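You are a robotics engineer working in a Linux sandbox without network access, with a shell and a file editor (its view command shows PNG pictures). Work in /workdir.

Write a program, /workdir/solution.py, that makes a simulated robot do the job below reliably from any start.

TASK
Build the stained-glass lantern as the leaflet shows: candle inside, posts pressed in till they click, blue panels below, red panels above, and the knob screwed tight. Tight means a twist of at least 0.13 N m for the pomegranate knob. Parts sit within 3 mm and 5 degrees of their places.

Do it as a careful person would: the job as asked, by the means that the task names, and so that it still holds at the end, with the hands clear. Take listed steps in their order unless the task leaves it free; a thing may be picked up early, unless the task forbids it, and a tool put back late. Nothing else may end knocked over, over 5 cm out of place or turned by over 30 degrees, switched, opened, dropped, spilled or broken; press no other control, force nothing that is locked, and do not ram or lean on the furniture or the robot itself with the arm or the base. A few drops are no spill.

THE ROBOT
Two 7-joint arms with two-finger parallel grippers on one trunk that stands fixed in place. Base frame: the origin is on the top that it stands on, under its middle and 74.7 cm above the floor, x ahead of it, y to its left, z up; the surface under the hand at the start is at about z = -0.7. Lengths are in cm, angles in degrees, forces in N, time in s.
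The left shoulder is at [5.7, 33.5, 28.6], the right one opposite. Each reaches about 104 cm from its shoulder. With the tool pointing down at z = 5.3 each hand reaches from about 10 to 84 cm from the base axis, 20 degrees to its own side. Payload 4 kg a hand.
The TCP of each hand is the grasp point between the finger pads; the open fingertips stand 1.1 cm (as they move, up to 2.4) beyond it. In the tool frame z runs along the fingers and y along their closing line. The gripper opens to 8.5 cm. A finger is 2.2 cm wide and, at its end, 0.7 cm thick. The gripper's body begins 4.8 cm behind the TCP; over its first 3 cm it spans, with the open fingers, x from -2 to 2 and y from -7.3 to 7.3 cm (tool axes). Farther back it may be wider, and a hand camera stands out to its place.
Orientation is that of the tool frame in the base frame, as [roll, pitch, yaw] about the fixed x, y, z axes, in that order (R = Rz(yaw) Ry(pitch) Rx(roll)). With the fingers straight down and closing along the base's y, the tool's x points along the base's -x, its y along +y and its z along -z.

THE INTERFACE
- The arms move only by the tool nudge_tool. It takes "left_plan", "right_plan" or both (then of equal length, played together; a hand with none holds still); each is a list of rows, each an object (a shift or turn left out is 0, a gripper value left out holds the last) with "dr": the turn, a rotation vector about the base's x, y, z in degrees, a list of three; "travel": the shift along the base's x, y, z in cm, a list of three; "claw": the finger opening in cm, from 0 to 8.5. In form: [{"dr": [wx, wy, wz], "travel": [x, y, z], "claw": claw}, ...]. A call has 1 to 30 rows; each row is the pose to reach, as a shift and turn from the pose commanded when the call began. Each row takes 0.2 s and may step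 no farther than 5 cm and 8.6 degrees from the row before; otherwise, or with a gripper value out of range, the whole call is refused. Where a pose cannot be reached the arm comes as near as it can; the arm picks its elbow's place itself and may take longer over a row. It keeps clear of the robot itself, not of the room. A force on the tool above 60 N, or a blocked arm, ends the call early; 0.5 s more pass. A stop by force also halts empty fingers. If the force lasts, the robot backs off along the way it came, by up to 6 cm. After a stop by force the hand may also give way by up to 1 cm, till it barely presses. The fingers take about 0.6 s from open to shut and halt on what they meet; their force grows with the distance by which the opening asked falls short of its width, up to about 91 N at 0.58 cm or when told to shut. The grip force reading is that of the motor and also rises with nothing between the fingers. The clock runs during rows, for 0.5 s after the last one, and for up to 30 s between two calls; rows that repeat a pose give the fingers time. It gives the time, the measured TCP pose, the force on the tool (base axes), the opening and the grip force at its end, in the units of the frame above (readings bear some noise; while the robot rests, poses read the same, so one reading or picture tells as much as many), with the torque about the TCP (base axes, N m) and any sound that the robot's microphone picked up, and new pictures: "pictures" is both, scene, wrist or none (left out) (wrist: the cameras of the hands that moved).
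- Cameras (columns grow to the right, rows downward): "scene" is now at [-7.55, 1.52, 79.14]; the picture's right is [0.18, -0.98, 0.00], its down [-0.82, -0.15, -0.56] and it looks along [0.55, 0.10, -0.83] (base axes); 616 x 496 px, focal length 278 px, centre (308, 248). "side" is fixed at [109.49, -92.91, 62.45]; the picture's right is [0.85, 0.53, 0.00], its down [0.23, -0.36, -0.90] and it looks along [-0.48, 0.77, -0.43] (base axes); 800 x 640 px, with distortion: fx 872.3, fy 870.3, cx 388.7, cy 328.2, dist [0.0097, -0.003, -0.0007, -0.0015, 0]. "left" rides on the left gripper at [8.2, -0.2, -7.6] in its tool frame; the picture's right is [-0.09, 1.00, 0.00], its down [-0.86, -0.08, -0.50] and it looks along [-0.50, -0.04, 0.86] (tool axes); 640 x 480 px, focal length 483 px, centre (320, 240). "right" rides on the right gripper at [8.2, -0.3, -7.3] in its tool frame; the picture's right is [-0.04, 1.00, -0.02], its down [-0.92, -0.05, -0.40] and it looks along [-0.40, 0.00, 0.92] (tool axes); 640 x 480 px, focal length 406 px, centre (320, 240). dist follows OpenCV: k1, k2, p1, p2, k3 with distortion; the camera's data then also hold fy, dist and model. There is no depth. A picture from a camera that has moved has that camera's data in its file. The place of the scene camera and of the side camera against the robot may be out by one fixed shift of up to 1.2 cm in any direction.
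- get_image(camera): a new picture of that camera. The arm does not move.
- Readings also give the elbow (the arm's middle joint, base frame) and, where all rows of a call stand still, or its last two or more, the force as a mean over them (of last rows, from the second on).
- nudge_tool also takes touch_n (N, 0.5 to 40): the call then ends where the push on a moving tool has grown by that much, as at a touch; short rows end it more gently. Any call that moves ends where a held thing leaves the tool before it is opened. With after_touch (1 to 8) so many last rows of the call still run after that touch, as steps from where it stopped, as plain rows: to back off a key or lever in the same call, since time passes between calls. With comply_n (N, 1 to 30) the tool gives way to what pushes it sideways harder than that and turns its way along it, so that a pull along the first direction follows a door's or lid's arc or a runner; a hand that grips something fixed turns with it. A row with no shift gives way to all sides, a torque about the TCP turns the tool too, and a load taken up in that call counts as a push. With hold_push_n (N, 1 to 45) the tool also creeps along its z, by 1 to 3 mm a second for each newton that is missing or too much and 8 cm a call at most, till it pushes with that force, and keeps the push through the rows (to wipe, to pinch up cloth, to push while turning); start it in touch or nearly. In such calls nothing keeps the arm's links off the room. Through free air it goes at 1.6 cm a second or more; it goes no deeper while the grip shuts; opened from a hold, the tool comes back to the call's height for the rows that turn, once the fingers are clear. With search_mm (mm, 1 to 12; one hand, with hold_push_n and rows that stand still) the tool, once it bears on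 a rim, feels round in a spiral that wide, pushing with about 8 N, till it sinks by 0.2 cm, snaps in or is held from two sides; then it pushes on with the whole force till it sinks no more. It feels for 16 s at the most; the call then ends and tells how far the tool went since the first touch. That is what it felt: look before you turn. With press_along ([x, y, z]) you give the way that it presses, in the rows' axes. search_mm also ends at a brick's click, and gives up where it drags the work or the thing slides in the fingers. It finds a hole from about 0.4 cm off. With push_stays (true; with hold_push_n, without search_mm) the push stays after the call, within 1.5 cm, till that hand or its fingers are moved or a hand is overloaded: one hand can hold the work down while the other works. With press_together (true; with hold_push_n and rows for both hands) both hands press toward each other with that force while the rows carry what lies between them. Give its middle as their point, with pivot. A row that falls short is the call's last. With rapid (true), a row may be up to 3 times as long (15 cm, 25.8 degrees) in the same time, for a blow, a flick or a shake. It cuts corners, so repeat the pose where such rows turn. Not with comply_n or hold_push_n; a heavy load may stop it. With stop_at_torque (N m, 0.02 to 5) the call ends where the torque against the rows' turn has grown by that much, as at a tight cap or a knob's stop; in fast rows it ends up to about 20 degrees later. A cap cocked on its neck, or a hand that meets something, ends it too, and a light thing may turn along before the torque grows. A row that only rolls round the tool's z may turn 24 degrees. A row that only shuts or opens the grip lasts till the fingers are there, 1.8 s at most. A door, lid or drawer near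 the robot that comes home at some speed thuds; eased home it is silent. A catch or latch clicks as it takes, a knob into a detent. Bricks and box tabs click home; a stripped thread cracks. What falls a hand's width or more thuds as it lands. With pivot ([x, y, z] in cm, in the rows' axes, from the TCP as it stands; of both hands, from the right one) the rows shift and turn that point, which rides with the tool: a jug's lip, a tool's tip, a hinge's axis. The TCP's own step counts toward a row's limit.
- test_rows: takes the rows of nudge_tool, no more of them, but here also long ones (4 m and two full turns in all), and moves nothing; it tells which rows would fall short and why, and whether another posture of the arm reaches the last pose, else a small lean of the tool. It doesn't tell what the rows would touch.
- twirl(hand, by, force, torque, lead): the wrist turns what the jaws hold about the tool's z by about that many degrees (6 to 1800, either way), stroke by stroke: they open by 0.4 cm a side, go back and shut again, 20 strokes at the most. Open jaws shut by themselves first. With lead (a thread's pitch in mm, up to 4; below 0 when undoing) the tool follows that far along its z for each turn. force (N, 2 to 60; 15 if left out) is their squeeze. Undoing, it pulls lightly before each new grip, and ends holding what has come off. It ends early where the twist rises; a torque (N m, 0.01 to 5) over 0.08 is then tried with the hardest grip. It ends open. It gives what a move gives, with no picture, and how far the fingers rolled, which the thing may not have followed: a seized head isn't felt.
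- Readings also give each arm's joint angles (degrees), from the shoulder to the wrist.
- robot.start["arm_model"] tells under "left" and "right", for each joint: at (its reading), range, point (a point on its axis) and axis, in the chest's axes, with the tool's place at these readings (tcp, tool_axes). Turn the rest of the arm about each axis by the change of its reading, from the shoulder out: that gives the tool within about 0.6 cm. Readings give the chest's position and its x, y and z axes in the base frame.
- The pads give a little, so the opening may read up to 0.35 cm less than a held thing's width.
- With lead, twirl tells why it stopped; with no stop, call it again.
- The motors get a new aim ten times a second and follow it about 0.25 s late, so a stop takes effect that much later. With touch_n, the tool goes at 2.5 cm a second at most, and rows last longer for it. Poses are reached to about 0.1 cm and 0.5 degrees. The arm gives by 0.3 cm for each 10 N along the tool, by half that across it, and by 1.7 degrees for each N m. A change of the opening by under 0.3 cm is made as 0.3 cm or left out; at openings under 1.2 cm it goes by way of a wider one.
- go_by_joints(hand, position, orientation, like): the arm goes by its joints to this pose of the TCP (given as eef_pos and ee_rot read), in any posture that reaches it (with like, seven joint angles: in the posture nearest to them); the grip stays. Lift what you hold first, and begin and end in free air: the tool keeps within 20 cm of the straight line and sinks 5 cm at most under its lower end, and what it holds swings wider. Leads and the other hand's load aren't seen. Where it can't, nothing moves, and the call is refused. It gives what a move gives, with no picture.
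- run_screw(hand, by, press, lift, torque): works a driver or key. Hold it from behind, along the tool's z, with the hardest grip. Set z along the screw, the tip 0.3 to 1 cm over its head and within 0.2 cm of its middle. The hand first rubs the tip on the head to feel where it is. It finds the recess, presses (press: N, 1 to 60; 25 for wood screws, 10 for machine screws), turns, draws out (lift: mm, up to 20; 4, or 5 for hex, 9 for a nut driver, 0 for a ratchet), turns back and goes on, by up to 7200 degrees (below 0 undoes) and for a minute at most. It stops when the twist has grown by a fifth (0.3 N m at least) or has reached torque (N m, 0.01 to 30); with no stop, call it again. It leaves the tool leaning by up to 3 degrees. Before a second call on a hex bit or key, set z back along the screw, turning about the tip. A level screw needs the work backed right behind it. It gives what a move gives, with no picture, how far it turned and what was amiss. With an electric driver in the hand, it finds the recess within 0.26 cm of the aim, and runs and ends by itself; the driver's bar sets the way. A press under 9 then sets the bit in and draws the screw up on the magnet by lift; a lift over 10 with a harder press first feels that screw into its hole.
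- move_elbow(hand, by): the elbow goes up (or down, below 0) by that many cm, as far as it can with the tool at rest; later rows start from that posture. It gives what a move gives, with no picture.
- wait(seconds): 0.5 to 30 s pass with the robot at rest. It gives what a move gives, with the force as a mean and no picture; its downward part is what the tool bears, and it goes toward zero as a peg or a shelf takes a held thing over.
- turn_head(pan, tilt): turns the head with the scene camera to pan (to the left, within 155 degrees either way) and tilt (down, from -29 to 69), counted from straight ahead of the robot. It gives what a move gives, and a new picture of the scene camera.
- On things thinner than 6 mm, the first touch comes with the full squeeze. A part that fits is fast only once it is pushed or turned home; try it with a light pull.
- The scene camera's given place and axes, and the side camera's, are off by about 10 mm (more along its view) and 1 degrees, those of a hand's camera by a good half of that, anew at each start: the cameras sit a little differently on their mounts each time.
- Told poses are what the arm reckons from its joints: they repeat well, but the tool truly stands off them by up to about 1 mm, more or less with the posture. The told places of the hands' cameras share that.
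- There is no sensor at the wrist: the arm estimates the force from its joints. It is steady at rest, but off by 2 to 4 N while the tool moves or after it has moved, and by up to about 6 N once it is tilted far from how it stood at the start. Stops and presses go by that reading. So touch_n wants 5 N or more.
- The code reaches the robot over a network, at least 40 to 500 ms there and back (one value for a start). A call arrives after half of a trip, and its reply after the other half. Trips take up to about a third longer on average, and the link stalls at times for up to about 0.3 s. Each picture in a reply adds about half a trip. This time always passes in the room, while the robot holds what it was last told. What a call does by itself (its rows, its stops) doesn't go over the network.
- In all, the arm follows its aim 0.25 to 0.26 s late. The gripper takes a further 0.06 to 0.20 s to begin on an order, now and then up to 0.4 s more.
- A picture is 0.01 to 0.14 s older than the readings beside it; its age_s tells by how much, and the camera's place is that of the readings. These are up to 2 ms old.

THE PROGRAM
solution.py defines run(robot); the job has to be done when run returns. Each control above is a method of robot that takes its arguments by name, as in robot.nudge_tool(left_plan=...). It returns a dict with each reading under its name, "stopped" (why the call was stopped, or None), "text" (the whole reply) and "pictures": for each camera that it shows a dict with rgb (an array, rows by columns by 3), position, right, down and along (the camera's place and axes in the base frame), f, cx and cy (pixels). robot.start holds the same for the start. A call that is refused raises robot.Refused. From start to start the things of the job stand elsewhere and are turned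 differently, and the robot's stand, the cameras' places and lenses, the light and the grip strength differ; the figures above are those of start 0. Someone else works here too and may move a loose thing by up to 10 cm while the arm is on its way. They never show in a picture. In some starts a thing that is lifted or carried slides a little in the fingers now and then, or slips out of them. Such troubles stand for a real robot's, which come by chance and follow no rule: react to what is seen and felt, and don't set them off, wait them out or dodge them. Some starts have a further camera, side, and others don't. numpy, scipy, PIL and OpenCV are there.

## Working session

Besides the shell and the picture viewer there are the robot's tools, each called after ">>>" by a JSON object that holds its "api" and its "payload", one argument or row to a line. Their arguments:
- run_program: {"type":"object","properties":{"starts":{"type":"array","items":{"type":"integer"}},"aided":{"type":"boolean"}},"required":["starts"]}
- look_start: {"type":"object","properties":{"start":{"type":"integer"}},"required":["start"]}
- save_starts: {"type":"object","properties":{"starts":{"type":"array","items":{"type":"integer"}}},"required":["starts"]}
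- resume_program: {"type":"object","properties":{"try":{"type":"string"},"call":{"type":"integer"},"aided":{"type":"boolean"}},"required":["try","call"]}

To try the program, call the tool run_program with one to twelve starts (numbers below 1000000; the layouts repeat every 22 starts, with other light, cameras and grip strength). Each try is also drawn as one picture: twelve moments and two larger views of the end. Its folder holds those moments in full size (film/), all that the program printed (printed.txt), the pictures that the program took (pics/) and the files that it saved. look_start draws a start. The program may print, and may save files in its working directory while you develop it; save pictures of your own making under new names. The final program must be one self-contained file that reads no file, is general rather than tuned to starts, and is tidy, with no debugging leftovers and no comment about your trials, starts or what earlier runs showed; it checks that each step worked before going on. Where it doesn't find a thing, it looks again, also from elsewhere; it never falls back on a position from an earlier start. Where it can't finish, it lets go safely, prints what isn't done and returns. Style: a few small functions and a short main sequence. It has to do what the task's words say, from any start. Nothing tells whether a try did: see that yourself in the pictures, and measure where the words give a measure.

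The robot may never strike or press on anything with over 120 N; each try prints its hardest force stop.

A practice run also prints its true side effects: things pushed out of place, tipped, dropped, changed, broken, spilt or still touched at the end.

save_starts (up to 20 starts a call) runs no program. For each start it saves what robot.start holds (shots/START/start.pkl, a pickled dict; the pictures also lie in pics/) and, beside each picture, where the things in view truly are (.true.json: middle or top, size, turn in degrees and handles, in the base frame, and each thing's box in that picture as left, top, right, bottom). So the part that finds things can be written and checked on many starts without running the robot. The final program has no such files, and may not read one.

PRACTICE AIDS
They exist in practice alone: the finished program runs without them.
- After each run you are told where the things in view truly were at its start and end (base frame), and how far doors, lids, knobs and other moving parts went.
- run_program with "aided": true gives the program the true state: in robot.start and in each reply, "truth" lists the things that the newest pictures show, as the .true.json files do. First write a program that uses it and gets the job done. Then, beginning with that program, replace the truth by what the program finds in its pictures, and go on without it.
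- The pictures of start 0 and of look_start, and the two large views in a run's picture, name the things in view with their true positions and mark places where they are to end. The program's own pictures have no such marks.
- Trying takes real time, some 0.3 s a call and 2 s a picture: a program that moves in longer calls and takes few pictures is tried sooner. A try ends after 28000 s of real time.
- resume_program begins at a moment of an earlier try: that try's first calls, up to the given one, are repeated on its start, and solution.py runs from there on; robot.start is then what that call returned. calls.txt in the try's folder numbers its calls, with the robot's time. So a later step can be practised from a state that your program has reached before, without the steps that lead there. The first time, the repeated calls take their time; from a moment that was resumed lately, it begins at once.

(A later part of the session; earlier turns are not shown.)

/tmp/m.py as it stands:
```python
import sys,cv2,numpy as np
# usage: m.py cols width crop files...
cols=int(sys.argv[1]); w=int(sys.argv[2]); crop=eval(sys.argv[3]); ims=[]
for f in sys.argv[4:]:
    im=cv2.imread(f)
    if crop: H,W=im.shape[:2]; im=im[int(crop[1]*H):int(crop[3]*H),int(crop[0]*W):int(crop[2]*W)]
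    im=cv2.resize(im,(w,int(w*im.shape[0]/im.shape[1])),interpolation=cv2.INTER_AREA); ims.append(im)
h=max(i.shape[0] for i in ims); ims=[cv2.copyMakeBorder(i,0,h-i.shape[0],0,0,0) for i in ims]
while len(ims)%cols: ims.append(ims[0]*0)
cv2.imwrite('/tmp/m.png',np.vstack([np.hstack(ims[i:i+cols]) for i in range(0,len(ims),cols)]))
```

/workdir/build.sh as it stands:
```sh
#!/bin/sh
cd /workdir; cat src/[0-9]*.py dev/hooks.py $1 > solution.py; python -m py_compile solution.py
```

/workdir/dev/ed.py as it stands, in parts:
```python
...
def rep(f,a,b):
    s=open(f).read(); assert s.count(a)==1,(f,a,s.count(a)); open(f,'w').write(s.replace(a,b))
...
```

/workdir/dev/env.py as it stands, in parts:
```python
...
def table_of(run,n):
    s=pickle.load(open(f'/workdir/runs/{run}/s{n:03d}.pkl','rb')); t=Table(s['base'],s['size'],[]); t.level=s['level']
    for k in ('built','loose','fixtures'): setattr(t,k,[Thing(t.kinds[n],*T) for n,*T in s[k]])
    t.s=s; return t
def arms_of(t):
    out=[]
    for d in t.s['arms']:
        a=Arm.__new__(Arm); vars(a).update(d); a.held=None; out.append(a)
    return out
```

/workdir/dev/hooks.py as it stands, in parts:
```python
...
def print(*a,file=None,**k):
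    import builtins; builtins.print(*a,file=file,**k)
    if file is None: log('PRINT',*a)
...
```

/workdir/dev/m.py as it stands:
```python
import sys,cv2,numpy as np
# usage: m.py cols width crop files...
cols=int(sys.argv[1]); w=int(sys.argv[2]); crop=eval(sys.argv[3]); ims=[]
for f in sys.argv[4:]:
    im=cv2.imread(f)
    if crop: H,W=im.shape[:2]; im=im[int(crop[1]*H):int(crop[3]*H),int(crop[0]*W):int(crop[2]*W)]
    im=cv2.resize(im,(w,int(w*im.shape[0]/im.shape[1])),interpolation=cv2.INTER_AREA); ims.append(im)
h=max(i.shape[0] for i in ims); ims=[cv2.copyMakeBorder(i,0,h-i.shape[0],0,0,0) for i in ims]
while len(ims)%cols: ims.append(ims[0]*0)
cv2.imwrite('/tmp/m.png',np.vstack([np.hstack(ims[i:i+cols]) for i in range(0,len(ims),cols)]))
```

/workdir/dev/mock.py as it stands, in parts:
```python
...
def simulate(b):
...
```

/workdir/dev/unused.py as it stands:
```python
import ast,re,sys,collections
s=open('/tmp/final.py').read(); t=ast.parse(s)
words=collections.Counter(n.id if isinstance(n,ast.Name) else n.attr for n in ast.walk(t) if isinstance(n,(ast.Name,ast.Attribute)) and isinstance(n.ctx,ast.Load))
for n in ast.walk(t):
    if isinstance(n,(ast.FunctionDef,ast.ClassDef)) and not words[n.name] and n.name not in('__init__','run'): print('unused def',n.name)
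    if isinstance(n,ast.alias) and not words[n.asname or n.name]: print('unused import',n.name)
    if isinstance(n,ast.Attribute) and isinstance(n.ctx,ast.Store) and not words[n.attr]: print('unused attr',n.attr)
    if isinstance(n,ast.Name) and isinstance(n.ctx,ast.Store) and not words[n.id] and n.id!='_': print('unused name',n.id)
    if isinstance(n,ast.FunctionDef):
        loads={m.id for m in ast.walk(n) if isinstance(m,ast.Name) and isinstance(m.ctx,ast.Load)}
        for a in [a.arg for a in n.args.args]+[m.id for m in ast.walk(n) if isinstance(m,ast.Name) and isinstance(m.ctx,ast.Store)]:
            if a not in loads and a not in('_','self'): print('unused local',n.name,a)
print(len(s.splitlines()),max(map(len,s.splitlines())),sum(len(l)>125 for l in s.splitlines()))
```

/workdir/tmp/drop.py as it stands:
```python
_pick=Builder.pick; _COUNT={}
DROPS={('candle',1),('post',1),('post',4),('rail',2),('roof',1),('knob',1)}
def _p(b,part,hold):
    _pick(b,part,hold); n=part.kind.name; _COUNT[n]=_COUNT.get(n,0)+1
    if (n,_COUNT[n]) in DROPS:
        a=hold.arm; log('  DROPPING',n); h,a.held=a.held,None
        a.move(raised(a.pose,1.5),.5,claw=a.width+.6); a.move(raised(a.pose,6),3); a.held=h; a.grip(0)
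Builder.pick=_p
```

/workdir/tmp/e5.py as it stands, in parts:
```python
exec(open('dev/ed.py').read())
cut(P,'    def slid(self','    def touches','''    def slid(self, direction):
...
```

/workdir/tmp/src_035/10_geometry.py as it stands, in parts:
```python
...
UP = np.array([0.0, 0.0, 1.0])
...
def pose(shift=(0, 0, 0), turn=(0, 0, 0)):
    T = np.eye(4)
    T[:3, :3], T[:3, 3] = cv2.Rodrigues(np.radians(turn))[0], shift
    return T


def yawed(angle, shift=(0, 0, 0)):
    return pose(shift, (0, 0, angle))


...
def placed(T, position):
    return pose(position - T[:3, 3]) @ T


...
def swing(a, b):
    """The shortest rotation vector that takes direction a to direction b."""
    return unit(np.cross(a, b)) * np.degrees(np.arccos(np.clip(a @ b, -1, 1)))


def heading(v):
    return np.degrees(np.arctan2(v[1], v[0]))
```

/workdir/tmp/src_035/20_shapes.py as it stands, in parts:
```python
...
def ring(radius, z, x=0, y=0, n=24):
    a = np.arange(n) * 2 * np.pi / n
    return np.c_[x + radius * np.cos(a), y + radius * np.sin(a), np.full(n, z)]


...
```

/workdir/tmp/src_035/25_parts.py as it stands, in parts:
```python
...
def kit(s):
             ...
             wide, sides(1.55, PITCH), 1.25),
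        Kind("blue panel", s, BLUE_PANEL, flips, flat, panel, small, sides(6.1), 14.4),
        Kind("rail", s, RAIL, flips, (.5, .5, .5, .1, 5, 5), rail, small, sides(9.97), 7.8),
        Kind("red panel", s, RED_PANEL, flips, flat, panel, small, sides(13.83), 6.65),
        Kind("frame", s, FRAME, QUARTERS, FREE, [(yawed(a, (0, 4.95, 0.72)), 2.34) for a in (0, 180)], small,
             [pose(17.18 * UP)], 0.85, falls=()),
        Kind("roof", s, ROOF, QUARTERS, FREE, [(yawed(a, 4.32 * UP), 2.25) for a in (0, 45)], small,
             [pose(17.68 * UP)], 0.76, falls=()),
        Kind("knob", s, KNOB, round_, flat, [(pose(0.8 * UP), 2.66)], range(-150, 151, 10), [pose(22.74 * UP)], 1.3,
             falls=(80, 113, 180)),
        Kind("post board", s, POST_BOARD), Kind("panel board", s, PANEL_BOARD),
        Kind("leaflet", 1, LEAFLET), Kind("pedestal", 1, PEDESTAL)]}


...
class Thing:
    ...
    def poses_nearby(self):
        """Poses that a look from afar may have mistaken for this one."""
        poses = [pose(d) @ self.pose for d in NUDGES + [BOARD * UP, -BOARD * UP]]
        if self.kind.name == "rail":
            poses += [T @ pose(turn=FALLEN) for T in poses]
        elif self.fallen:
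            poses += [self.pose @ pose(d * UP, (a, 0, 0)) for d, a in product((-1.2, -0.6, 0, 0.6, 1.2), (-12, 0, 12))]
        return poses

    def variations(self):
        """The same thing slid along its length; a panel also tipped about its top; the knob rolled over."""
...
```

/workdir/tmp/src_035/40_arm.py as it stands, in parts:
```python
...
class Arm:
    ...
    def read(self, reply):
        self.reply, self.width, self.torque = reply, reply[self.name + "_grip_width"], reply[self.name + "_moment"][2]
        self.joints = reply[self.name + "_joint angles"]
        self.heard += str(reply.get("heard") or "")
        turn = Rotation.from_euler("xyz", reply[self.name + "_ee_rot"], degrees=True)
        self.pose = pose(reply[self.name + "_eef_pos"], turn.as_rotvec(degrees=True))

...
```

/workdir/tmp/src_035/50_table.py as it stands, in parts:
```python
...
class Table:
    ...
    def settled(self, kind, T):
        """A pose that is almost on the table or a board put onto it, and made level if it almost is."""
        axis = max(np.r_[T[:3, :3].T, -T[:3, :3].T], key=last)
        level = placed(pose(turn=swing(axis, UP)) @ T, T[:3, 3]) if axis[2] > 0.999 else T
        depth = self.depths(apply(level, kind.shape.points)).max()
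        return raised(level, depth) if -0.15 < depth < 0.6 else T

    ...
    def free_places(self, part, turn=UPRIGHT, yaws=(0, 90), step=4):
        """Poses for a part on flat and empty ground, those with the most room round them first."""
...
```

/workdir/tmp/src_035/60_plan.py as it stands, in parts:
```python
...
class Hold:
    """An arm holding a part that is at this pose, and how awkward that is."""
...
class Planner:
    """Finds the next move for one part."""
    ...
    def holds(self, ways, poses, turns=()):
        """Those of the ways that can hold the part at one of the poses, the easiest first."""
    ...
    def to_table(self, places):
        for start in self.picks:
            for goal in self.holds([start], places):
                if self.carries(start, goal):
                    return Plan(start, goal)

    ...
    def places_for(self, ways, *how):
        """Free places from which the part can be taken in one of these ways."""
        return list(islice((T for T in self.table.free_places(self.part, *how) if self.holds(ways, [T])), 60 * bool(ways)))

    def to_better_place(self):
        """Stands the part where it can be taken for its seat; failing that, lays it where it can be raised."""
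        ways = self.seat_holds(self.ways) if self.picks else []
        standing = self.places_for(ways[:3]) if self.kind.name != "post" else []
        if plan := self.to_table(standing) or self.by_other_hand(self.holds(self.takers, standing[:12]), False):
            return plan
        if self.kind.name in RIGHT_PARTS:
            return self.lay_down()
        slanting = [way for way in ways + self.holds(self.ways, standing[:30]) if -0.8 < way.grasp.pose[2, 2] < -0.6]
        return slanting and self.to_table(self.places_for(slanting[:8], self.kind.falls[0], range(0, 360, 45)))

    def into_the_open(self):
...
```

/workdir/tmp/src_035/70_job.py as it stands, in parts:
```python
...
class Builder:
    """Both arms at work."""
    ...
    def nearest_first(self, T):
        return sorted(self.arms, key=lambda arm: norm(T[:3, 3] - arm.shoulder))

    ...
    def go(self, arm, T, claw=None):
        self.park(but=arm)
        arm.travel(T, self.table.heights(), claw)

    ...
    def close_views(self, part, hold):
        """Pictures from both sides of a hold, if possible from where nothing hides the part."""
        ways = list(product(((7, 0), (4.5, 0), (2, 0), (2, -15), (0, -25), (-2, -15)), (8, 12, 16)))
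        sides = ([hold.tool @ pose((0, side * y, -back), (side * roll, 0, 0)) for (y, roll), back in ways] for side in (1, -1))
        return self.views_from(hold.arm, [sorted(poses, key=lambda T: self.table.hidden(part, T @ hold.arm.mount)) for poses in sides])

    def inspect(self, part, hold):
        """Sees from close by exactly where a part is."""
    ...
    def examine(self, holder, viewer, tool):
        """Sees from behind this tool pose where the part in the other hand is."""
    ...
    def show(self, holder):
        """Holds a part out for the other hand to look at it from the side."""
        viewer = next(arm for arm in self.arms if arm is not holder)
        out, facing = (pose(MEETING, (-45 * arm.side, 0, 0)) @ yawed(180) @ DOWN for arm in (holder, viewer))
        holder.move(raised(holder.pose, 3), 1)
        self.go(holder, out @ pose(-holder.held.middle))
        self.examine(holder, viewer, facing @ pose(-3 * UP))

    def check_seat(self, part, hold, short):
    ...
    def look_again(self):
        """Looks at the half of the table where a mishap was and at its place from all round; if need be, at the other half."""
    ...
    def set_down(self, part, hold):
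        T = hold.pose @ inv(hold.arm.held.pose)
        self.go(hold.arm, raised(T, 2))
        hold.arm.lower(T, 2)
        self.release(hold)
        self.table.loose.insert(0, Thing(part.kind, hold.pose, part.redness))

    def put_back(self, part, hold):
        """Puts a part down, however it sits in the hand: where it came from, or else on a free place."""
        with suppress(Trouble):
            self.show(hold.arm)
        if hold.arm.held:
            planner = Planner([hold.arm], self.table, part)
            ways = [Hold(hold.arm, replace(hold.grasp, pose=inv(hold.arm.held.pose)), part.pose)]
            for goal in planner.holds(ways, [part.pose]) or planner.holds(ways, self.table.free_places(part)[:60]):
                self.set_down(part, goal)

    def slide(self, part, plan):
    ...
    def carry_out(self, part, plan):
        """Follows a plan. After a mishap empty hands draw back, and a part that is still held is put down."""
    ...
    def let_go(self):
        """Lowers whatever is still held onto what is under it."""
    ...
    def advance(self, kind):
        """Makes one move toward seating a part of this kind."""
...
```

```bash
cd /workdir && cat dev/ed.py && cat > /tmp/e.py <<'EOF'
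exec(open('dev/ed.py').read())
rep(J,'''        self.go(holder, out @ pose(-holder.held.middle))
        self.examine(holder, viewer, facing @ pose(-3 * UP))
''','''        if holder.held.kind.name != "knob":  # the fingers would hide it
            self.go(holder, out @ pose(-holder.held.middle))
            self.examine(holder, viewer, facing @ pose(-3 * UP))
''')
rep(J,'''        if hold.arm.held:
            planner = Planner([hold.arm], self.table, part)
            ways = [Hold(hold.arm, replace(hold.grasp, pose=inv(hold.arm.held.pose)), part.pose)]
            for goal in planner.holds(ways, [part.pose]) or planner.holds(ways, self.table.free_places(part)[:60]):
                self.set_down(part, goal)
''','''        if held := hold.arm.held:
            planner, grasps = Planner([hold.arm], self.table, part), (replace(hold.grasp, pose=inv(held.pose)), hold.grasp)
            for grasp, places in product(grasps, ([part.pose], self.table.free_places(part)[:60])):
                for goal in planner.holds([Hold(hold.arm, grasp, part.pose)], places):
                    held.pose = inv(grasp.pose)
                    return self.set_down(part, goal)
''')
rep(J,'''Thing(part.kind, hold.pose, part.redness))''','''Thing(part.kind, self.table.settled(part.kind, hold.pose), part.redness))''')
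rep(J,'''        sides = ([hold.tool @ pose((0, side * y, -back), (side * roll, 0, 0)) for (y, roll), back in ways] for side in (1, -1))
''','''        tool = hold.tool
        if part.kind.name == "knob" and part.fallen:  # its tilt shows best from above
            tool = placed(pose(turn=swing(tool[:3, 2], -UP)) @ tool, part.middle)
        sides = ([tool @ pose((0, side * y, -back), (side * roll, 0, 0)) for (y, roll), back in ways] for side in (1, -1))
''')
rep(T,'''        level = placed(pose(turn=swing(axis, UP)) @ T, T[:3, 3]) if axis[2] > 0.999 else T
''','''        almost = axis[2] > 0.999 or kind.name == "knob" and T[2, 2] > 0.95
        level = placed(pose(turn=swing(axis, UP)) @ T, T[:3, 3]) if almost else T
''')
rep(K,'falls=(80, 113, 180)','falls=(114, 80, 180)')
rep(K,'''        elif self.fallen:
''','''        elif self.fallen and self.kind.name == "knob":
            poses += [other.pose for other in self.variations()]
        elif self.fallen:
''')
rep(P,'''        if plan := self.to_table(standing) or''','''        if self.kind.name == "knob":  # it can be left aslant, and then rights itself
            standing += [T @ pose(turn=lean) for T in standing[:16] for lean in ring(15, 0, n=8)]
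        if plan := self.to_table(standing) or''')
rep(P,'''        slanting = [way for way in ways + self.holds(self.ways, standing[:30]) if -0.8 < way.grasp.pose[2, 2] < -0.6]
        return slanting and self.to_table(self.places_for(slanting[:8], self.kind.falls[0], range(0, 360, 45)))
''','''        fall, ways = self.kind.falls[0], ways + self.holds(self.ways, standing[::3])
        slanting = [way for way in ways if norm(fall) - norm(swing(way.grasp.pose[:3, 2], -UP)) < 55]
        return slanting and self.to_table(self.places_for(slanting[:8], fall, range(0, 360, 45)))
''')
EOF
python /tmp/e.py; cat dev/mockstate.py; sed -n 1,200p dev/mock.py
```

```text
def sub(f,a,b,n=1):
    s=open(f).read(); assert a in s,(f,a); open(f,'w').write(s.replace(a,b) if n==0 else s.replace(a,b,n))
def between(f,a,b,new):
    s=open(f).read(); i=s.index(a); j=s.index(b,i) if b else len(s); open(f,'w').write(s[:i]+new+s[j:])
def cut(f,a,b,new):
    s=open(f).read(); i=s.index(a); j=s.index(b,i); open(f,'w').write(s[:i]+new+s[j:])
def rep(f,a,b):
    s=open(f).read(); assert s.count(a)==1,(f,a,s.count(a)); open(f,'w').write(s.replace(a,b))
P='src/60_plan.py'; J='src/70_job.py'; T='src/50_table.py'; K='src/25_parts.py'; S='src/20_shapes.py'; A='src/40_arm.py'; F='src/35_find.py'
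# mockstate.py run n : mock the rest of the job from a saved state
import sys; A=sys.argv[1:]; sys.argv=['x']
exec(open('dev/mock.py').read())
t=table_of(A[0],int(A[1])); b=Builder.__new__(Builder); b.table=t; b.arms=arms_of(t)
for a in b.arms: a.joints=[0]*7; a.reply={}
_sl=Builder.slide
def sl(b,part,p): print('slide',p.start.arm.name,show(p.start.tool),'tip',apply(p.start.grasp.pose,fingertip(1)*UP),show(part.pose),'->',show(p.goal.pose)); _sl(b,part,p)
Builder.slide=sl
t0=time.time(); print(simulate(b),'%.0fs'%(time.time()-t0))
exec(open('dev/plan0.py').read().split('def simulate')[0])
OUT=[]; CUR=[None]*3
def follow(a,poses,claw=None,**o):
    for A,B in zip([a.pose]+poses,poses): assert near(A,B,5,8.6),'step'
    if not o and not all(a.reaches(T,-.6) for T in poses): OUT.append('!UNREACH'+show(poses[-1]))
    key=tuple((id(x),x.pose.tobytes()) for x in CUR[0].loose+CUR[0].built)
    if CUR[1]!=key: CUR[1:]=key,CUR[0].heights()
    H=CUR[2]; w=round(a.width if not claw else claw,1); gaps=[H.gap(H.close,apply(T,hand_points(w))) for T in poses]
    if len(poses)>2 and not o and min(gaps)<min(-.05,gaps[0]-.05): OUT.append('!HIT%.1f'%min(gaps)+show(poses[np.argmin(gaps)])+str([f.name for f in __import__('traceback').extract_stack()][4:])+' %d/%d '%(np.argmin(gaps),len(gaps))+show(a.pose)+show(poses[-1]))
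    a.pose=poses[-1]; a.heard='snap'
    a.reply={**a.reply,a.name+'_gripper_force':50}
    if claw is not None: a.width=a.want if claw<a.want else claw
    return True
fit=lambda shape,T,*a:(T,1)
Arm.unwind=lambda a:(OUT.append('U'),setattr(a,'pose',a.home),setattr(a,'joints',[0]*7))
Arm.follow=follow; Arm.look=lambda a:None
def lower(a,T,h): a.pose=T; return 0
Arm.lower=lower
def refit(t,p,views,*a,**k):
    if len(views)<2 and a: OUT.append('!VIEWS%d'%len(views))
    return p,1
Table.refit=refit
GAPS={}; ARMS=[]
def seen_in_hand(h,views):
    v=next(a for a in ARMS if a is not h)
    pts=np.r_[hand_points(round(h.width,1)),h.held.points]
    g=min(cKDTree(apply(h.pose,pts)).query(apply(v.pose@pose((0,y,0)),hand_points(8.5)))[0].min() for y in (0,8))
    GAPS[h.held.kind.name]=round(float(min(g,GAPS.get(h.held.kind.name,99))),1)
    return h.pose@h.held.pose,1
def sight(b,arm,T):
    if os.environ.get('SHOW'): b.show(arm); b.go(arm,raised(T,HOVER))
    for aside in ((0.7, 0.8, 1.5), (0, 0, 0)): arm.move(pose(aside) @ T)
Builder.sight=sight; Builder.screw_knob=lambda *a:None
Builder.check_seat=lambda b,part,hold,short:(len(b.close_views(part,hold))<2 and OUT.append('!CHECK'),b.table.build_in(part,hold.pose))
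_g=Builder.grasp
Arm.want=0
def g(b,h,p): h.arm.want=h.grasp.width; _g(b,h,p); h.arm.want=0
Builder.grasp=g
_c=Builder.carry_out
def c(b,part,p):
    lean=np.degrees(np.arccos(-p.start.grasp.pose[2,2]))
    OUT.append(p.start.arm.name[0]+('H%s>%s'%(p.start.grasp.pose[:3,3].round(1),p.goal.grasp.pose[:3,3].round(1)) if p.meeting else '')+('%.0f'%lean if lean>1 else '') if p.seated else '%s(%s %s %s->%s)'%('HAND' if p.meeting else 'SLIDE' if p.sliding else 'relay',p.start.arm.name[0],part.kind.name,part.pose[:2,3].round(),p.goal.pose[:2,3].round())); _c(b,part,p)
Builder.carry_out=c
def simulate(b):
    t=CUR[0]=b.table; OUT.clear(); ARMS[:]=b.arms
    for a in b.arms: a.pose=a.home
    for i in range(30):
        todo=[k for k in map(t.kinds.get,STEPS) if t.free_seats(k)]
        if not todo: break
        try: b.advance(todo[0])
        except Trouble as e: OUT.append('FAIL %s %s'%(todo[0].name,e)); break
        except RuntimeError: break
    return ' '.join(OUT)
if __name__=='__main__':
    for n in sys.argv[1:]:
        b,t=setup(int(n)); t0=time.time(); print(n,simulate(b),'%.0fs'%(time.time()-t0))
    print(GAPS)
```

```bash
cd /workdir && export OMP_NUM_THREADS=1 OPENBLAS_NUM_THREADS=1 && cat > /tmp/e.py <<'EOF'
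exec(open('dev/ed.py').read())
rep(P,'''        fall, ways = self.kind.falls[0], ways + self.holds(self.ways, standing[::3])
        slanting = [way for way in ways if norm(fall) - norm(swing(way.grasp.pose[:3, 2], -UP)) < 55]
        return slanting and self.to_table(self.places_for(slanting[:8], fall, range(0, 360, 45)))
''','''        ways += self.holds(self.ways, standing[::3])
        for fall in self.kind.falls[:1]:
            slanting = [way for way in ways if norm(fall) - norm(swing(way.grasp.pose[:3, 2], -UP)) < 55]
            return self.to_table(self.places_for(slanting[:8], fall, range(0, 360, 45)))
''')
EOF
python /tmp/e.py; for s in 772 860; do python dev/mockstate.py 035_start124 $s & done; wait;  for s in 795 1075; do python dev/mockstate.py 035_start124 $s & done; wait
```

```text
{}
relay(l knob [47. 16.]->[46. 16.]) relay(l knob [46. 16.]->[46. 16.]) l 39s
{}
relay(r knob [39.  2.]->[42. 24.]) relay(l knob [42. 24.]->[42. 24.]) l 40s
{}
relay(l knob [49. 20.]->[46. 20.]) l 6s
{}
relay(l knob [46. 16.]->[46. 16.]) l 7s
```

```bash
cd /workdir && cat > tmp/k.py <<'EOF'
class _Up(Exception): pass
_co=Builder.carry_out
def _c(b,part,plan):
    if plan.seated: raise _Up()
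    return _co(b,part,plan)
Builder.carry_out=_c
def _run(robot):
    b=Builder(robot); t=b.table; k=t.kinds['knob']; rng=np.random.default_rng(int(abs(t.base[0,3])*1000))
    for trial in range(4):
        part=next(p for p in t.loose if p.kind is k)
        pl=Planner(b.nearest_first(part.pose),t,part)
        if trial==0: b.inspect(part,pl.picks[0]); pl=Planner(b.nearest_first(part.pose),t,part)
        places=t.free_places(part,(rng.choice([80,90,95]),0,0),range(0,360,20))[:600]
        plan=pl.to_table([places[i] for i in rng.permutation(len(places))[:20]])
        if not plan: print('no plan to lay'); continue
        b.carry_out(part,plan); n0=_N[0]; res=[]
        for i in range(8):
            try: b.advance(k); res.append('move')
            except _Up: res.append('UP'); break
            except Trouble as e: res.append(str(e)); b.let_go(); b.look_again()
        print('trial',trial,res,_N[0]-n0)
EOF
./build.sh tmp/k.py
```

```text
(no output)
```

>>> {"api": "run_program", "payload": {
  "starts": [124,118],
  "aided": true
}}

```text
start 124: the program ran to its end; ended at 208 s after 81 calls; force stops 0; side effects: none; picture: runs/036_start124/film.png
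truly, at the start (base frame, cm): lantern base middle [65.3, 4.2, 0.6], turned -76.0 degrees; lantern candle middle [40.7, 25.2, 2.4], turned 68.0 degrees; blue lattice panel middle [71.4, -33.0, 3.2], turned -73.0 degrees; red lattice panel middle [72.9, -19.7, 3.2], turned -83.0 degrees; cross rail middle [54.5, -27.6, 0.5], turned 102.0 degrees; blue lattice panel middle [64.4, -21.1, 3.2], turned -66.0 degrees; red lattice panel middle [56.3, -22.1, 3.2], turned 96.0 degrees; cross rail middle [28.2, -31.0, -0.3], turned -122.0 degrees; blue lattice panel middle [59.4, -20.7, 3.2], turned -98.0 degrees; red lattice panel middle [60.5, -34.3, 3.2], turned -74.0 degrees; cross rail middle [47.6, -22.5, 0.5], turned 91.0 degrees; blue lattice panel middle [68.1, -33.5, 3.2], turned 96.0 degrees; red lattice panel middle [57.7, -34.7, 3.2], turned -84.0 degrees; cross rail middle [51.8, -42.9, 0.5], turned -42.0 degrees; top frame middle [62.6, 28.4, 0.5], turned -53.0 degrees; lantern roof middle [57.1, 40.8, 3.0], turned -63.0 degrees
truly, at the end (base frame, cm): lantern base middle [65.3, 4.2, 0.6], turned -76.0 degrees; lantern candle middle [40.7, 25.2, 2.4], turned 68.0 degrees; blue lattice panel middle [71.4, -33.0, 3.2], turned -73.0 degrees; red lattice panel middle [72.9, -19.7, 3.2], turned -83.0 degrees; cross rail middle [54.5, -27.6, 0.5], turned 102.0 degrees; blue lattice panel middle [64.4, -21.1, 3.2], turned -66.0 degrees; red lattice panel middle [56.3, -22.1, 3.2], turned 96.0 degrees; cross rail middle [28.2, -31.0, -0.3], turned -122.0 degrees; blue lattice panel middle [59.4, -20.7, 3.2], turned -98.0 degrees; red lattice panel middle [60.5, -34.3, 3.2], turned -74.0 degrees; cross rail middle [47.6, -22.5, 0.5], turned 91.0 degrees; blue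 lattice panel middle [68.1, -33.5, 3.2], turned 96.0 degrees; red lattice panel middle [57.7, -34.7, 3.2], turned -84.0 degrees; cross rail middle [51.8, -42.9, 0.5], turned -42.0 degrees; top frame middle [62.6, 28.4, 0.5], turned -53.0 degrees; lantern roof middle [57.1, 40.8, 3.0], turned -63.0 degrees
 1684, in g
    try: r=f(*a,**k)
           ~^^^^^^^^
  File "solution.py", line 1545, in carry_out
    self.pick(part, plan.start)
    ~~~~~~~~~^^^^^^^^^^^^^^^^^^
  File "solution.py", line 1428, in pick
    self.grasp(hold, part)
    ~~~~~~~~~~^^^^^^^^^^^^
  File "solution.py", line 1422, in grasp
    raise Trouble(f"the hand missed the {kind.name}")
<run_path>.Trouble: the hand missed the knob

calls 81 wall 250

start 118: the program ran to its end; ended at 1061 s after 319 calls; force stops 0; side effects: none; picture: runs/036_start118/film.png
truly, at the start (base frame, cm): lantern base middle [53.7, 5.6, 0.7], turned -96.0 degrees; lantern candle middle [30.5, 24.9, 1.8], turned 151.0 degrees; blue lattice panel middle [47.2, -26.9, 3.4], turned 94.0 degrees; red lattice panel middle [57.1, -13.1, 3.4], turned -86.0 degrees; cross rail middle [16.9, -20.8, -0.1], turned 55.0 degrees; blue lattice panel middle [63.4, -25.8, 3.4], turned -86.0 degrees; red lattice panel middle [49.6, -15.0, 3.4], turned -97.0 degrees; cross rail middle [41.5, -32.6, 0.6], turned -174.0 degrees; blue lattice panel middle [52.6, -26.6, 3.4], turned 94.0 degrees; red lattice panel middle [44.2, -13.7, 3.4], turned -74.0 degrees; cross rail middle [16.8, -30.1, -0.1], turned 13.0 degrees; blue lattice panel middle [56.0, -26.0, 3.4], turned 87.0 degrees; red lattice panel middle [60.5, -14.4, 3.4], turned 107.0 degrees; cross rail middle [36.2, -10.0, 0.6], turned 52.0 degrees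; top frame middle [57.0, 29.6, 0.7], turned 37.0 degrees; lantern roof middle [51.0, 47.0, 3.2], turned -6.0 degrees
truly, at the end (base frame, cm): lantern base middle [53.7, 5.6, 0.7], turned -96.0 degrees; lantern candle middle [30.5, 24.9, 1.8], turned 151.0 degrees; blue lattice panel middle [47.2, -26.9, 3.4], turned 94.0 degrees; red lattice panel middle [57.1, -13.1, 3.4], turned -86.0 degrees; cross rail middle [16.9, -20.8, -0.1], turned 55.0 degrees; blue lattice panel middle [63.4, -25.8, 3.4], turned -86.0 degrees; red lattice panel middle [49.6, -15.0, 3.4], turned -97.0 degrees; cross rail middle [41.5, -32.6, 0.6], turned -174.0 degrees; blue lattice panel middle [52.6, -26.6, 3.4], turned 94.0 degrees; red lattice panel middle [44.2, -13.7, 3.4], turned -74.0 degrees; cross rail middle [16.8, -30.1, -0.1], turned 13.0 degrees; blue lattice panel middle [56.0, -26.0, 3.4], turned 87.0 degrees; red lattice panel middle [60.5, -14.4, 3.4], turned 107.0 degrees; cross rail middle [36.2, -10.0, 0.6], turned 52.0 degrees; top frame middle [57.0, 29.6, 0.7], turned 37.0 degrees; lantern roof middle [51.0, 47.0, 3.2], turned -6.0 degrees
trial 0 ['move', 'UP'] 26
trial 1 ['move', 'UP'] 26
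trial 2 ['move', 'move', 'move', 'move', 'move', 'move', 'move', 'move'] 132
trial 3 ['move', 'UP'] 21
calls 319 wall 1182
```

```bash
cd /workdir && for r in 036_start124 036_start118; do echo $r; grep -E "plan |TROUBLE|review|fit inspect|trial" runs/$r/log.txt | sed -E 's/review \[[0-9, ]+\]/review/' | cut -c1-200; done; tail -22 runs/036_start124/log.txt | head -9 | cut -c1-250; ls runs/036_start124/o*
```

```text
036_start124
 76  239   fit inspect 0.66 d[-0.04  0.   -0.02] r[0. 0. 3.] [0.66 0.66 0.66]
 76  240   plan left knob RELAY grasp [-1.18 0.00 2.55] y180.0 t40.0 open 4.6 from [51.08 14.27 -0.06] y103.9 t0.0 to [50.00 -4.00 0.54] y38.4 t90.0
 81  250   TROUBLE in carry_out the hand missed the knob
036_start118
 77  245   fit inspect 0.64 d[-0.09  0.03  0.03] r[ 0.  -0.  30.9] [0.64 0.63 0.63]
 77  245   plan left knob RELAY grasp [-1.17 0.00 2.57] y180.0 t40.0 open 4.7 from [26.76 41.99 -0.69] y-123.1 t0.0 to [30.00 -24.00 0.78] y-110.0 t85.0
 99  298   fit inspect 0.60 d[-0.42 -0.61  0.47] r[-5.  16.4  2.6] [0.6  0.6  0.59]
 99  300   plan left knob RELAY grasp [-1.58 0.00 2.21] y180.0 t60.0 open 4.7 from [30.75 -23.74 1.19] y-104.4 t67.2 to [34.00 8.00 -0.69] y90.0 t15.0
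113  338   fit inspect 0.57 d[-0.01  0.1   0.01] r[  0.   -0.  150.7] [0.56 0.56 0.56]
113  339 PRINT trial 0 ['move', 'UP'] 26
113  339   plan left knob RELAY grasp [-0.91 0.00 2.67] y180.0 t30.0 open 4.7 from [33.90 7.99 -0.69] y137.8 t0.0 to [42.00 12.00 0.45] y-130.0 t80.0
130  393   fit inspect 0.60 d[-0.5  -0.8   1.04] r[15.2 35.  89.8] [0.59 0.45 0.45]
130  395   plan left knob RELAY grasp [1.71 0.00 1.96] y180.0 t70.0 open 4.7 from [40.79 11.79 1.15] y-116.4 t68.5 to [34.00 4.00 -0.69] y90.0 t15.0
148  445   fit inspect 0.59 d[ 0.   -0.03  0.01] r[ 0.  -0.  84.9] [0.59 0.59 0.58]
148  446 PRINT trial 1 ['move', 'UP'] 26
148  446   plan left knob RELAY grasp [-0.91 0.00 2.67] y180.0 t30.0 open 4.7 from [34.03 4.00 -0.69] y153.7 t0.0 to [34.00 8.00 0.45] y90.0 t80.0
165  495   fit inspect 0.55 d[-0.66  0.45  1.04] r[ -57.7    1.3 -170.4] [0.55 0.55 0.55]
165  514   plan left knob RELAY grasp [-1.80 0.00 1.68] y180.0 t80.0 open 4.7 from [33.56 8.91 1.39] y-90.6 t62.1 to [34.00 4.00 1.22] y-90.0 t66.0
178  561   fit inspect 0.60 d[-0.14 -0.24  0.15] r[  5.7   4.2 176.4] [0.6 0.6 0.6]
178  579   plan left knob RELAY grasp [-1.71 0.00 1.96] y180.0 t70.0 open 4.7 from [34.25 4.19 1.38] y-86.8 t62.3 to [34.00 4.00 1.22] y-90.0 t66.0
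195  638   fit inspect 0.60 d[-0.13 -0.18  0.13] r[  -6.6   -3.1 -177.6] [0.6 0.6 0.6]
195  657   plan left knob RELAY grasp [-1.71 0.00 1.96] y180.0 t70.0 open 4.7 from [34.18 4.18 1.41] y-87.7 t61.8 to [34.00 4.00 1.22] y-90.0 t66.0
212  710   fit inspect 0.62 d[-0.11  0.02  0.1 ] r[  5.7   0.6 179. ] [0.62 0.61 0.61]
212  728   plan left knob RELAY grasp [-1.71 0.00 1.96] y180.0 t70.0 open 4.7 from [33.98 4.13 1.38] y-89.6 t62.3 to [34.00 4.00 1.22] y-90.0 t66.0
229  784   fit inspect 0.61 d[-0.12 -0.02  0.1 ] r[  -6.4   -0.6 -175.4] [0.61 0.61 0.61]
229  803   plan left knob RELAY grasp [-1.71 0.00 1.96] y180.0 t70.0 open 4.7 from [34.02 4.14 1.40] y-89.4 t61.9 to [34.00 4.00 1.22] y-90.0 t66.0
246  865   fit inspect 0.59 d[-0.16  0.78  0.12] r[  -7.3   10.5 -177.2] [0.59 0.59 0.59]
246  883   plan left knob RELAY grasp [-1.71 0.00 1.96] y180.0 t70.0 open 4.7 from [33.22 4.17 1.42] y-97.6 t61.4 to [34.00 4.00 1.22] y-90.0 t66.0
263  947   fit inspect 0.60 d[-0.09  0.01  0.1 ] r[ 0.7  3.1 -1. ] [0.6 0.6 0.6]
263  966   plan left knob RELAY grasp [-1.71 0.00 1.96] y180.0 t70.0 open 4.7 from [34.00 4.13 1.36] y-90.7 t62.8 to [34.00 4.00 1.22] y-90.0 t66.0
280 1029   fit inspect 0.61 d[-0.08  0.11  0.09] r[ 3.1  2.2 89.2] [0.61 0.6  0.6 ]
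280 1048   plan left knob RELAY grasp [-1.71 0.00 1.96] y180.0 t70.0 open 4.7 from [33.90 4.11 1.37] y-90.5 t62.5 to [34.00 4.00 1.22] y-90.0 t66.0
289 1087 PRINT trial 2 ['move', 'move', 'move', 'move', 'move', 'move', 'move', 'move'] 132
289 1087   plan left knob RELAY grasp [-1.58 0.00 2.21] y180.0 t60.0 open 4.7 from [34.00 4.00 1.22] y-90.0 t66.0 to [34.00 4.00 0.67] y-1.6 t90.0
306 1140   fit inspect 0.54 d[ 0.23  0.39 -0.08] r[-14.4  -1.  178.4] [0.54 0.54 0.54]
306 1142   plan left knob RELAY grasp [-1.17 0.00 2.57] y180.0 t40.0 open 4.7 from [33.61 4.06 0.47] y69.4 t80.7 to [34.00 8.00 -0.69] y120.0 t0.0
319 1181   fit inspect 0.61 d[-0.01  0.11  0.  ] r[-0.   0.  35.3] [0.61 0.59 0.58]
319 1182 PRINT trial 3 ['move', 'UP'] 21
 72  212 stock 21 5 base [65.24 4.16 -0.78] y13.8 t0.0 size 0.989
 76  239   fit inspect 0.66 d[-0.04  0.   -0.02] r[0. 0. 3.] [0.66 0.66 0.66]
 76  240   plan left knob RELAY grasp [-1.18 0.00 2.55] y180.0 t40.0 open 4.6 from [51.08 14.27 -0.06] y103.9 t0.0 to [50.00 -4.00 0.54] y38.4 t90.0
 78  246     l  {'touch_n': 7} [51.42, 13.08, 2.45] F [-3.5, 1.5, 1.5] M -0.2 w 4.64 0.0 
 79  247     l  {} [51.38, 13.09, 2.49] F [-3.4, 0.7, 1.1] M -0.36 w 1.92 0.0 
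 80  249     l  {} [51.38, 13.09, 2.49] F [-3.4, 0.7, 1.2] M -0.35 w 4.64 0.2 
 81  250   TROUBLE in carry_out the hand missed the knob
 81  250 PRINT  1684, in g
    try: r=f(*a,**k)
runs/036_start124/o074_inspect.jpg
runs/036_start124/o076_inspect.jpg
```

```bash
cd /workdir && python dev/m.py 2 800 None runs/036_start124/o074_inspect.jpg runs/036_start124/o076_inspect.jpg; ls runs/036_start124/film; cat runs/036_start124/calls.txt | tail -8 | cut -c1-200
```

```text
00_0s.png
01_12s.png
02_24s.png
03_40s.png
04_51s.png
05_72s.png
06_88s.png
07_99s.png
08_110s.png
09_143s.png
10_190s.png
11_208s.png
74 190.4 s get_image
75 193.5 s nudge_tool
76 193.9 s get_image
77 198.7 s nudge_tool
78 202.2 s nudge_tool
79 203.9 s nudge_tool
80 205.6 s nudge_tool
81 207.7 s nudge_tool
```

View /tmp/m.png

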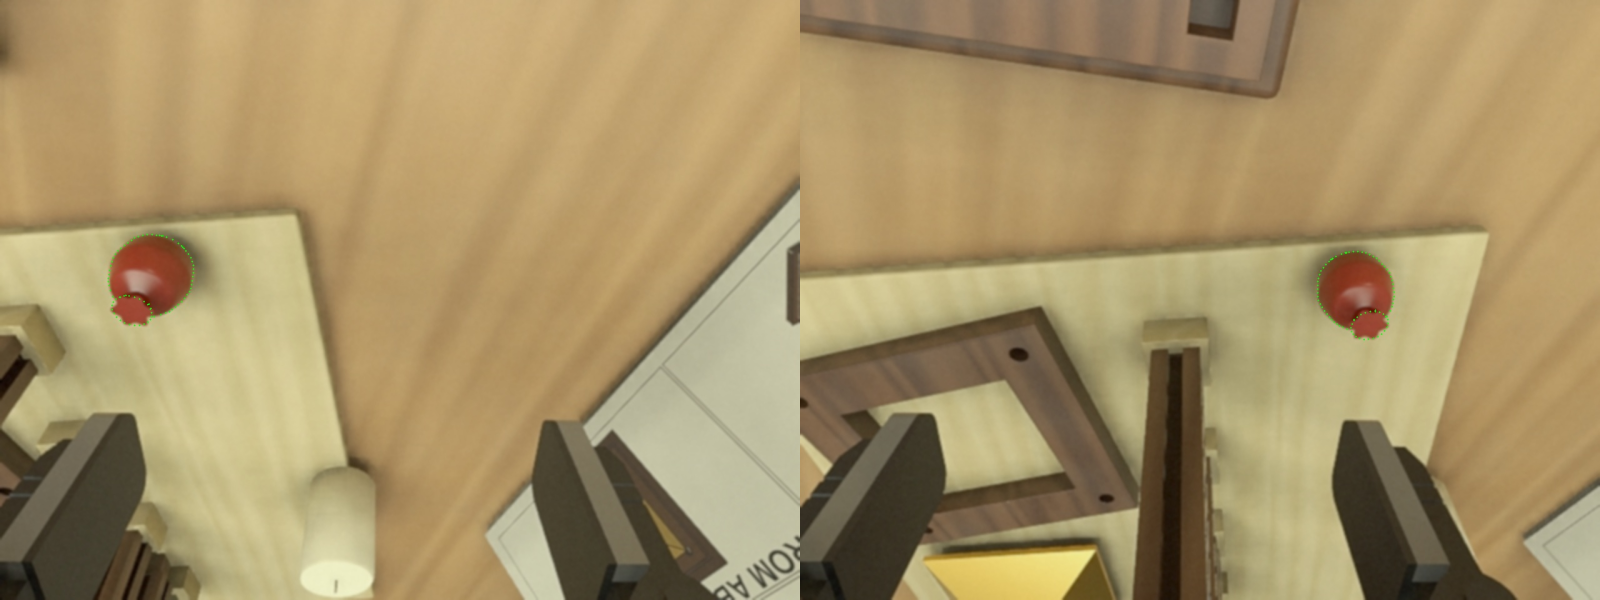

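View /workdir/runs/036_start124/film.png

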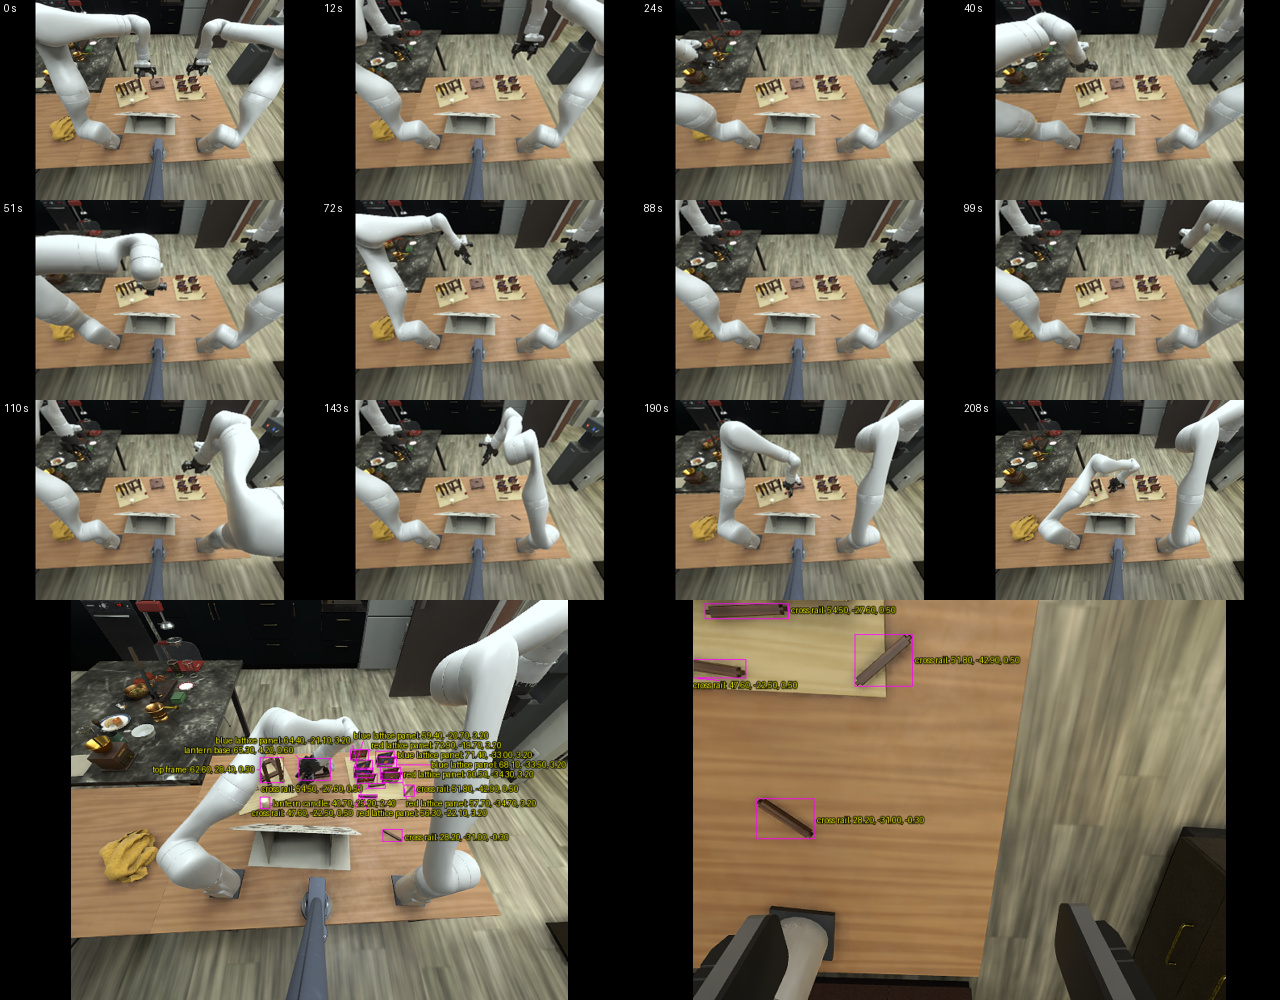

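```bash
cd /workdir && export OMP_NUM_THREADS=1 OPENBLAS_NUM_THREADS=1 && cat > /tmp/e.py <<'EOF'
exec(open('dev/ed.py').read())
rep(K,'range(-150, 151, 10)','range(-150, 151, 5)')
rep(P,'''[T @ pose(turn=lean) for T in standing[:16] for lean in ring(15, 0, n=8)]''','''[T @ pose(turn=lean) for tilt, T in product((15, 20), standing[:10]) for lean in ring(tilt, 0, n=8)]''')
EOF
python /tmp/e.py; ls runs/036_start118/s*.pkl | tr '\n' ' '; cat > dev/knobplan.py <<'EOF'
import sys; A=sys.argv[1:]; sys.argv=['x']
exec(open('dev/mock.py').read())
rng=np.random.default_rng(int(A[0]))
for i in range(7):
    t=table_of('035_start124',860); b=Builder.__new__(Builder); b.table=t; b.arms=arms_of(t)
    for a in b.arms: a.joints=[0]*7; a.reply={}
    part=t.loose[0]; tilt=rng.choice([80,111,114,117,119,121,180]); pl=t.free_places(part,(tilt,0,0),[rng.uniform(0,360)]); part.pose=pl[rng.integers(len(pl))]; part.pose=part.pose@yawed(heading(part.pose[2]))
    t0=time.time(); print(tilt,simulate(b),'%.0fs'%(time.time()-t0),flush=True)
EOF
for s in 1 2; do timeout 560 python dev/knobplan.py $s & done; wait
```

```text
runs/036_start118/s087.pkl runs/036_start118/s109.pkl runs/036_start118/s122.pkl runs/036_start118/s140.pkl runs/036_start118/s157.pkl runs/036_start118/s174.pkl runs/036_start118/s187.pkl runs/036_start118/s204.pkl runs/036_start118/s221.pkl runs/036_start118/s238.pkl runs/036_start118/s255.pkl runs/036_start118/s272.pkl runs/036_start118/s298.pkl runs/036_start118/s315.pkl {}
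121 relay(l knob [26. 36.]->[42. 24.]) l 5s
114 relay(r knob [ 42. -12.]->[ 38. -20.]) l 6s
{}
117 relay(r knob [ 26. -28.]->[ 30. -28.]) relay(r knob [ 30. -28.]->[ 30. -24.]) l 72s
80 relay(l knob [42. 36.]->[46. 28.]) l 7s
114 relay(r knob [ 26. -20.]->[ 34. -20.]) relay(r knob [ 34. -20.]->[ 34. -24.]) l 73s
111 relay(l knob [38. 20.]->[42. 24.]) l 6s
111 relay(l knob [34. 12.]->[46. 16.]) l 7s
119 relay(r knob [ 30. -20.]->[ 30. -24.]) l 6s
180 relay(l knob [34. 40.]->[38. 36.]) relay(l knob [38. 36.]->[42. 24.]) l 67s
180 relay(r knob [ 38. -12.]->[ 38. -20.]) relay(r knob [ 38. -20.]->[ 38. -20.]) l 74s
117 relay(r knob [ 50. -20.]->[ 50. -20.]) relay(r knob [ 50. -20.]->[ 50. -20.]) r 72s
114 relay(r knob [ 42. -36.]->[ 50. -36.]) r 5s
121 relay(l knob [30. 36.]->[30. 40.]) relay(l knob [30. 40.]->[46. 28.]) l 71s
121 relay(r knob [ 30. -28.]->[ 30. -28.]) relay(r knob [ 30. -28.]->[ 30. -24.]) l 70s
```

```bash
cd /workdir && export OMP_NUM_THREADS=1 OPENBLAS_NUM_THREADS=1 && cat dev/evdrops.py | head -40; (timeout 570 python dev/mock.py 23 24 27 28 32 > /tmp/a.txt & timeout 570 python dev/mock.py 35 36 38 39 43 > /tmp/b.txt; wait); cut -c1-260 /tmp/a.txt /tmp/b.txt; cat src/[0-9]*.py > /tmp/final.py; python dev/unused.py; grep -l "review.*'knob', '" runs/*/log.txt
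```

```text
# evdrops.py seed [indices] : mock recovery of simulated drops
import sys; A=sys.argv[1:]; sys.argv=['x']
exec(open('dev/mock.py').read()); exec(open('dev/drop.py').read())
_s=Builder.slide
def sl(b,part,*a):
    _s(b,part,*a); part.pose=b.table.settled(part.kind,drop(b.table,part,raised(part.pose,.05),tmax=.6))
Builder.slide=sl
def case(c):
    r,n,i,E,low=c; t=CUR[0]=table_of(r,n); b=Builder.__new__(Builder); b.table=t; b.arms=arms_of(t); part=t.loose[i]; k=part.kind
    for a in b.arms: a.pose=a.home; a.joints=[0]*7; a.reply={}
    part.pose=t.settled(k,E)
    if k.name in('candle','knob'): part.pose=part.pose@yawed(heading(part.pose[2]))
    for p in [p for p in t.loose if p.kind is k and p is not part and k.shape.distance(apply(inv(part.pose),p.points)).min()>.5]:
        t.build_in(p,max(t.free_seats(k),key=lambda T:norm(T[:3,3]-b.nearest_first(p.pose)[0].shoulder)))
    return b,t,part,k
if len(A):
  C=pickle.load(open(f'tmp/drops{A[0]}.pkl','rb'))
  for j in map(int,A[1:] or range(len(C))):
    b,t,part,k=case(C[j]); OUT.clear(); t0=time.time(); s=show(part.pose); res='LOOP'
    if part.pose[0,3]>74 or abs(part.pose[1,3])>65: print(A[0],j,'OFF',k.name,s); continue
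    for i in range(8):
        if not t.free_seats(k): res='ok'; break
        try: b.advance(k)
        except Trouble as e: res='FAIL'; OUT.append(str(e)[:30]); break
    print(A[0],j,res,k.name,s,'|',' '.join(o[:28] for o in OUT)[:200],'%.0fs'%(time.time()-t0),flush=True)
23 U l20 l20 l20 l l r r r r r r rH[-3.2  2.1  0. ]>[-0.8  0.   2. ]90 rH[-3.2  2.1  0. ]>[0.8 0.  2. ]90 r r r r l10 l10 r 46s
24 U l10 l10 l l l r r r r r20 r10 r10 l r r r r l l relay(l knob [32. 38.]->[38. 24.]) r 53s
27 U l10 l10 l10 l10 l r r r r r10 r20 !UNREACH[56.12 -1.94 23.86] yaw -3.8 tilt 160.0 r10 relay(r rail [ 23. -35.]->[ 38. -12.]) r r r r r l10 l10 relay(l knob [42. 39.]->[38. 24.]) r 55s
28 U l30 l30 l10 l10 l r r r r r r r r20 r r r r l10 l10 r 44s
32 U l l l l l r r r r r10 r10 r relay(r rail [ 54. -15.]->[ 38. -24.]) r10 r r r r l l l 46s
{'rail': 9.6}
35 U relay(l base [55.  3.]->[52.  0.]) l30 l10 l l l r r r r r r r20 r10 r r r r l l relay(l knob [35. 31.]->[46. 32.]) l 52s
36 U relay(l base [65.  4.]->[50. -2.]) l10 l10 l l l r r r r r r r r20 r r r r l l l 47s
38 U U relay(l base [54.  8.]->[42.  8.]) l20 l l l l r r r r r r r10 l r r r r l l relay(l knob [35. 39.]->[46. 40.]) l 59s
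39 U l10 l l l l r r r r r l r10 HAND(r rail [ 49. -43.]->[ 46. -28.]) r r r r r l l relay(l knob [35. 31.]->[38. 24.]) r 58s
43 U l l10 l l l r r r r r10 r10 r20 relay(r rail [ 20. -41.]->[38.  8.]) l r r r r l l10 r 47s
{'rail': 11.2}
1625 141 17
runs/029_start59/log.txt
```

```bash
cd /workdir && export OMP_NUM_THREADS=1 OPENBLAS_NUM_THREADS=1 && grep -c "plan right knob SEAT" runs/0[23]*/log.txt | grep -v ":0" | wc -l; (python dev/evdrops.py 0 > /tmp/d0.txt 2>&1 & python dev/evdrops.py 1 > /tmp/d1.txt 2>&1; wait); cat /tmp/d0.txt /tmp/d1.txt | awk '{print $3}' | sort | uniq -c; grep -hE "FAIL|LOOP|Error" /tmp/d0.txt /tmp/d1.txt | cut -c1-220
```

```text
17
     18 
      2 =
     14 line
      3 ok
      2 part
      2 recent
      2 self.examine(giver.arm,
```

```bash
cd /workdir && export OMP_NUM_THREADS=1 OPENBLAS_NUM_THREADS=1 && tail -3 /tmp/d0.txt; sed -i 's/b.arms=arms_of(t); part=t.loose/b.arms=ARMS[:]=arms_of(t); part=t.loose/' dev/evdrops.py; (python dev/evdrops.py 0 > /tmp/d0.txt 2>&1 & python dev/evdrops.py 1 > /tmp/d1.txt 2>&1; wait); cat /tmp/d0.txt /tmp/d1.txt | awk '{print $3}' | sort | uniq -c; grep -hE "FAIL|LOOP|Error" /tmp/d0.txt /tmp/d1.txt | cut -c1-220
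```

```text
               ~~~~~~~~~~~~^^^^^^^^^^^^^^^^^^^^^^^^^^^^^^^^^^^^^^^^^^^^^^^^^^^^^^^^^^^^^^^^^^^^^
  File "<string>", line 25, in seen_in_hand
StopIteration
Still running in the background as job /tmp/bash_jobs.1000/f047996eb786 (pid 14796).
```

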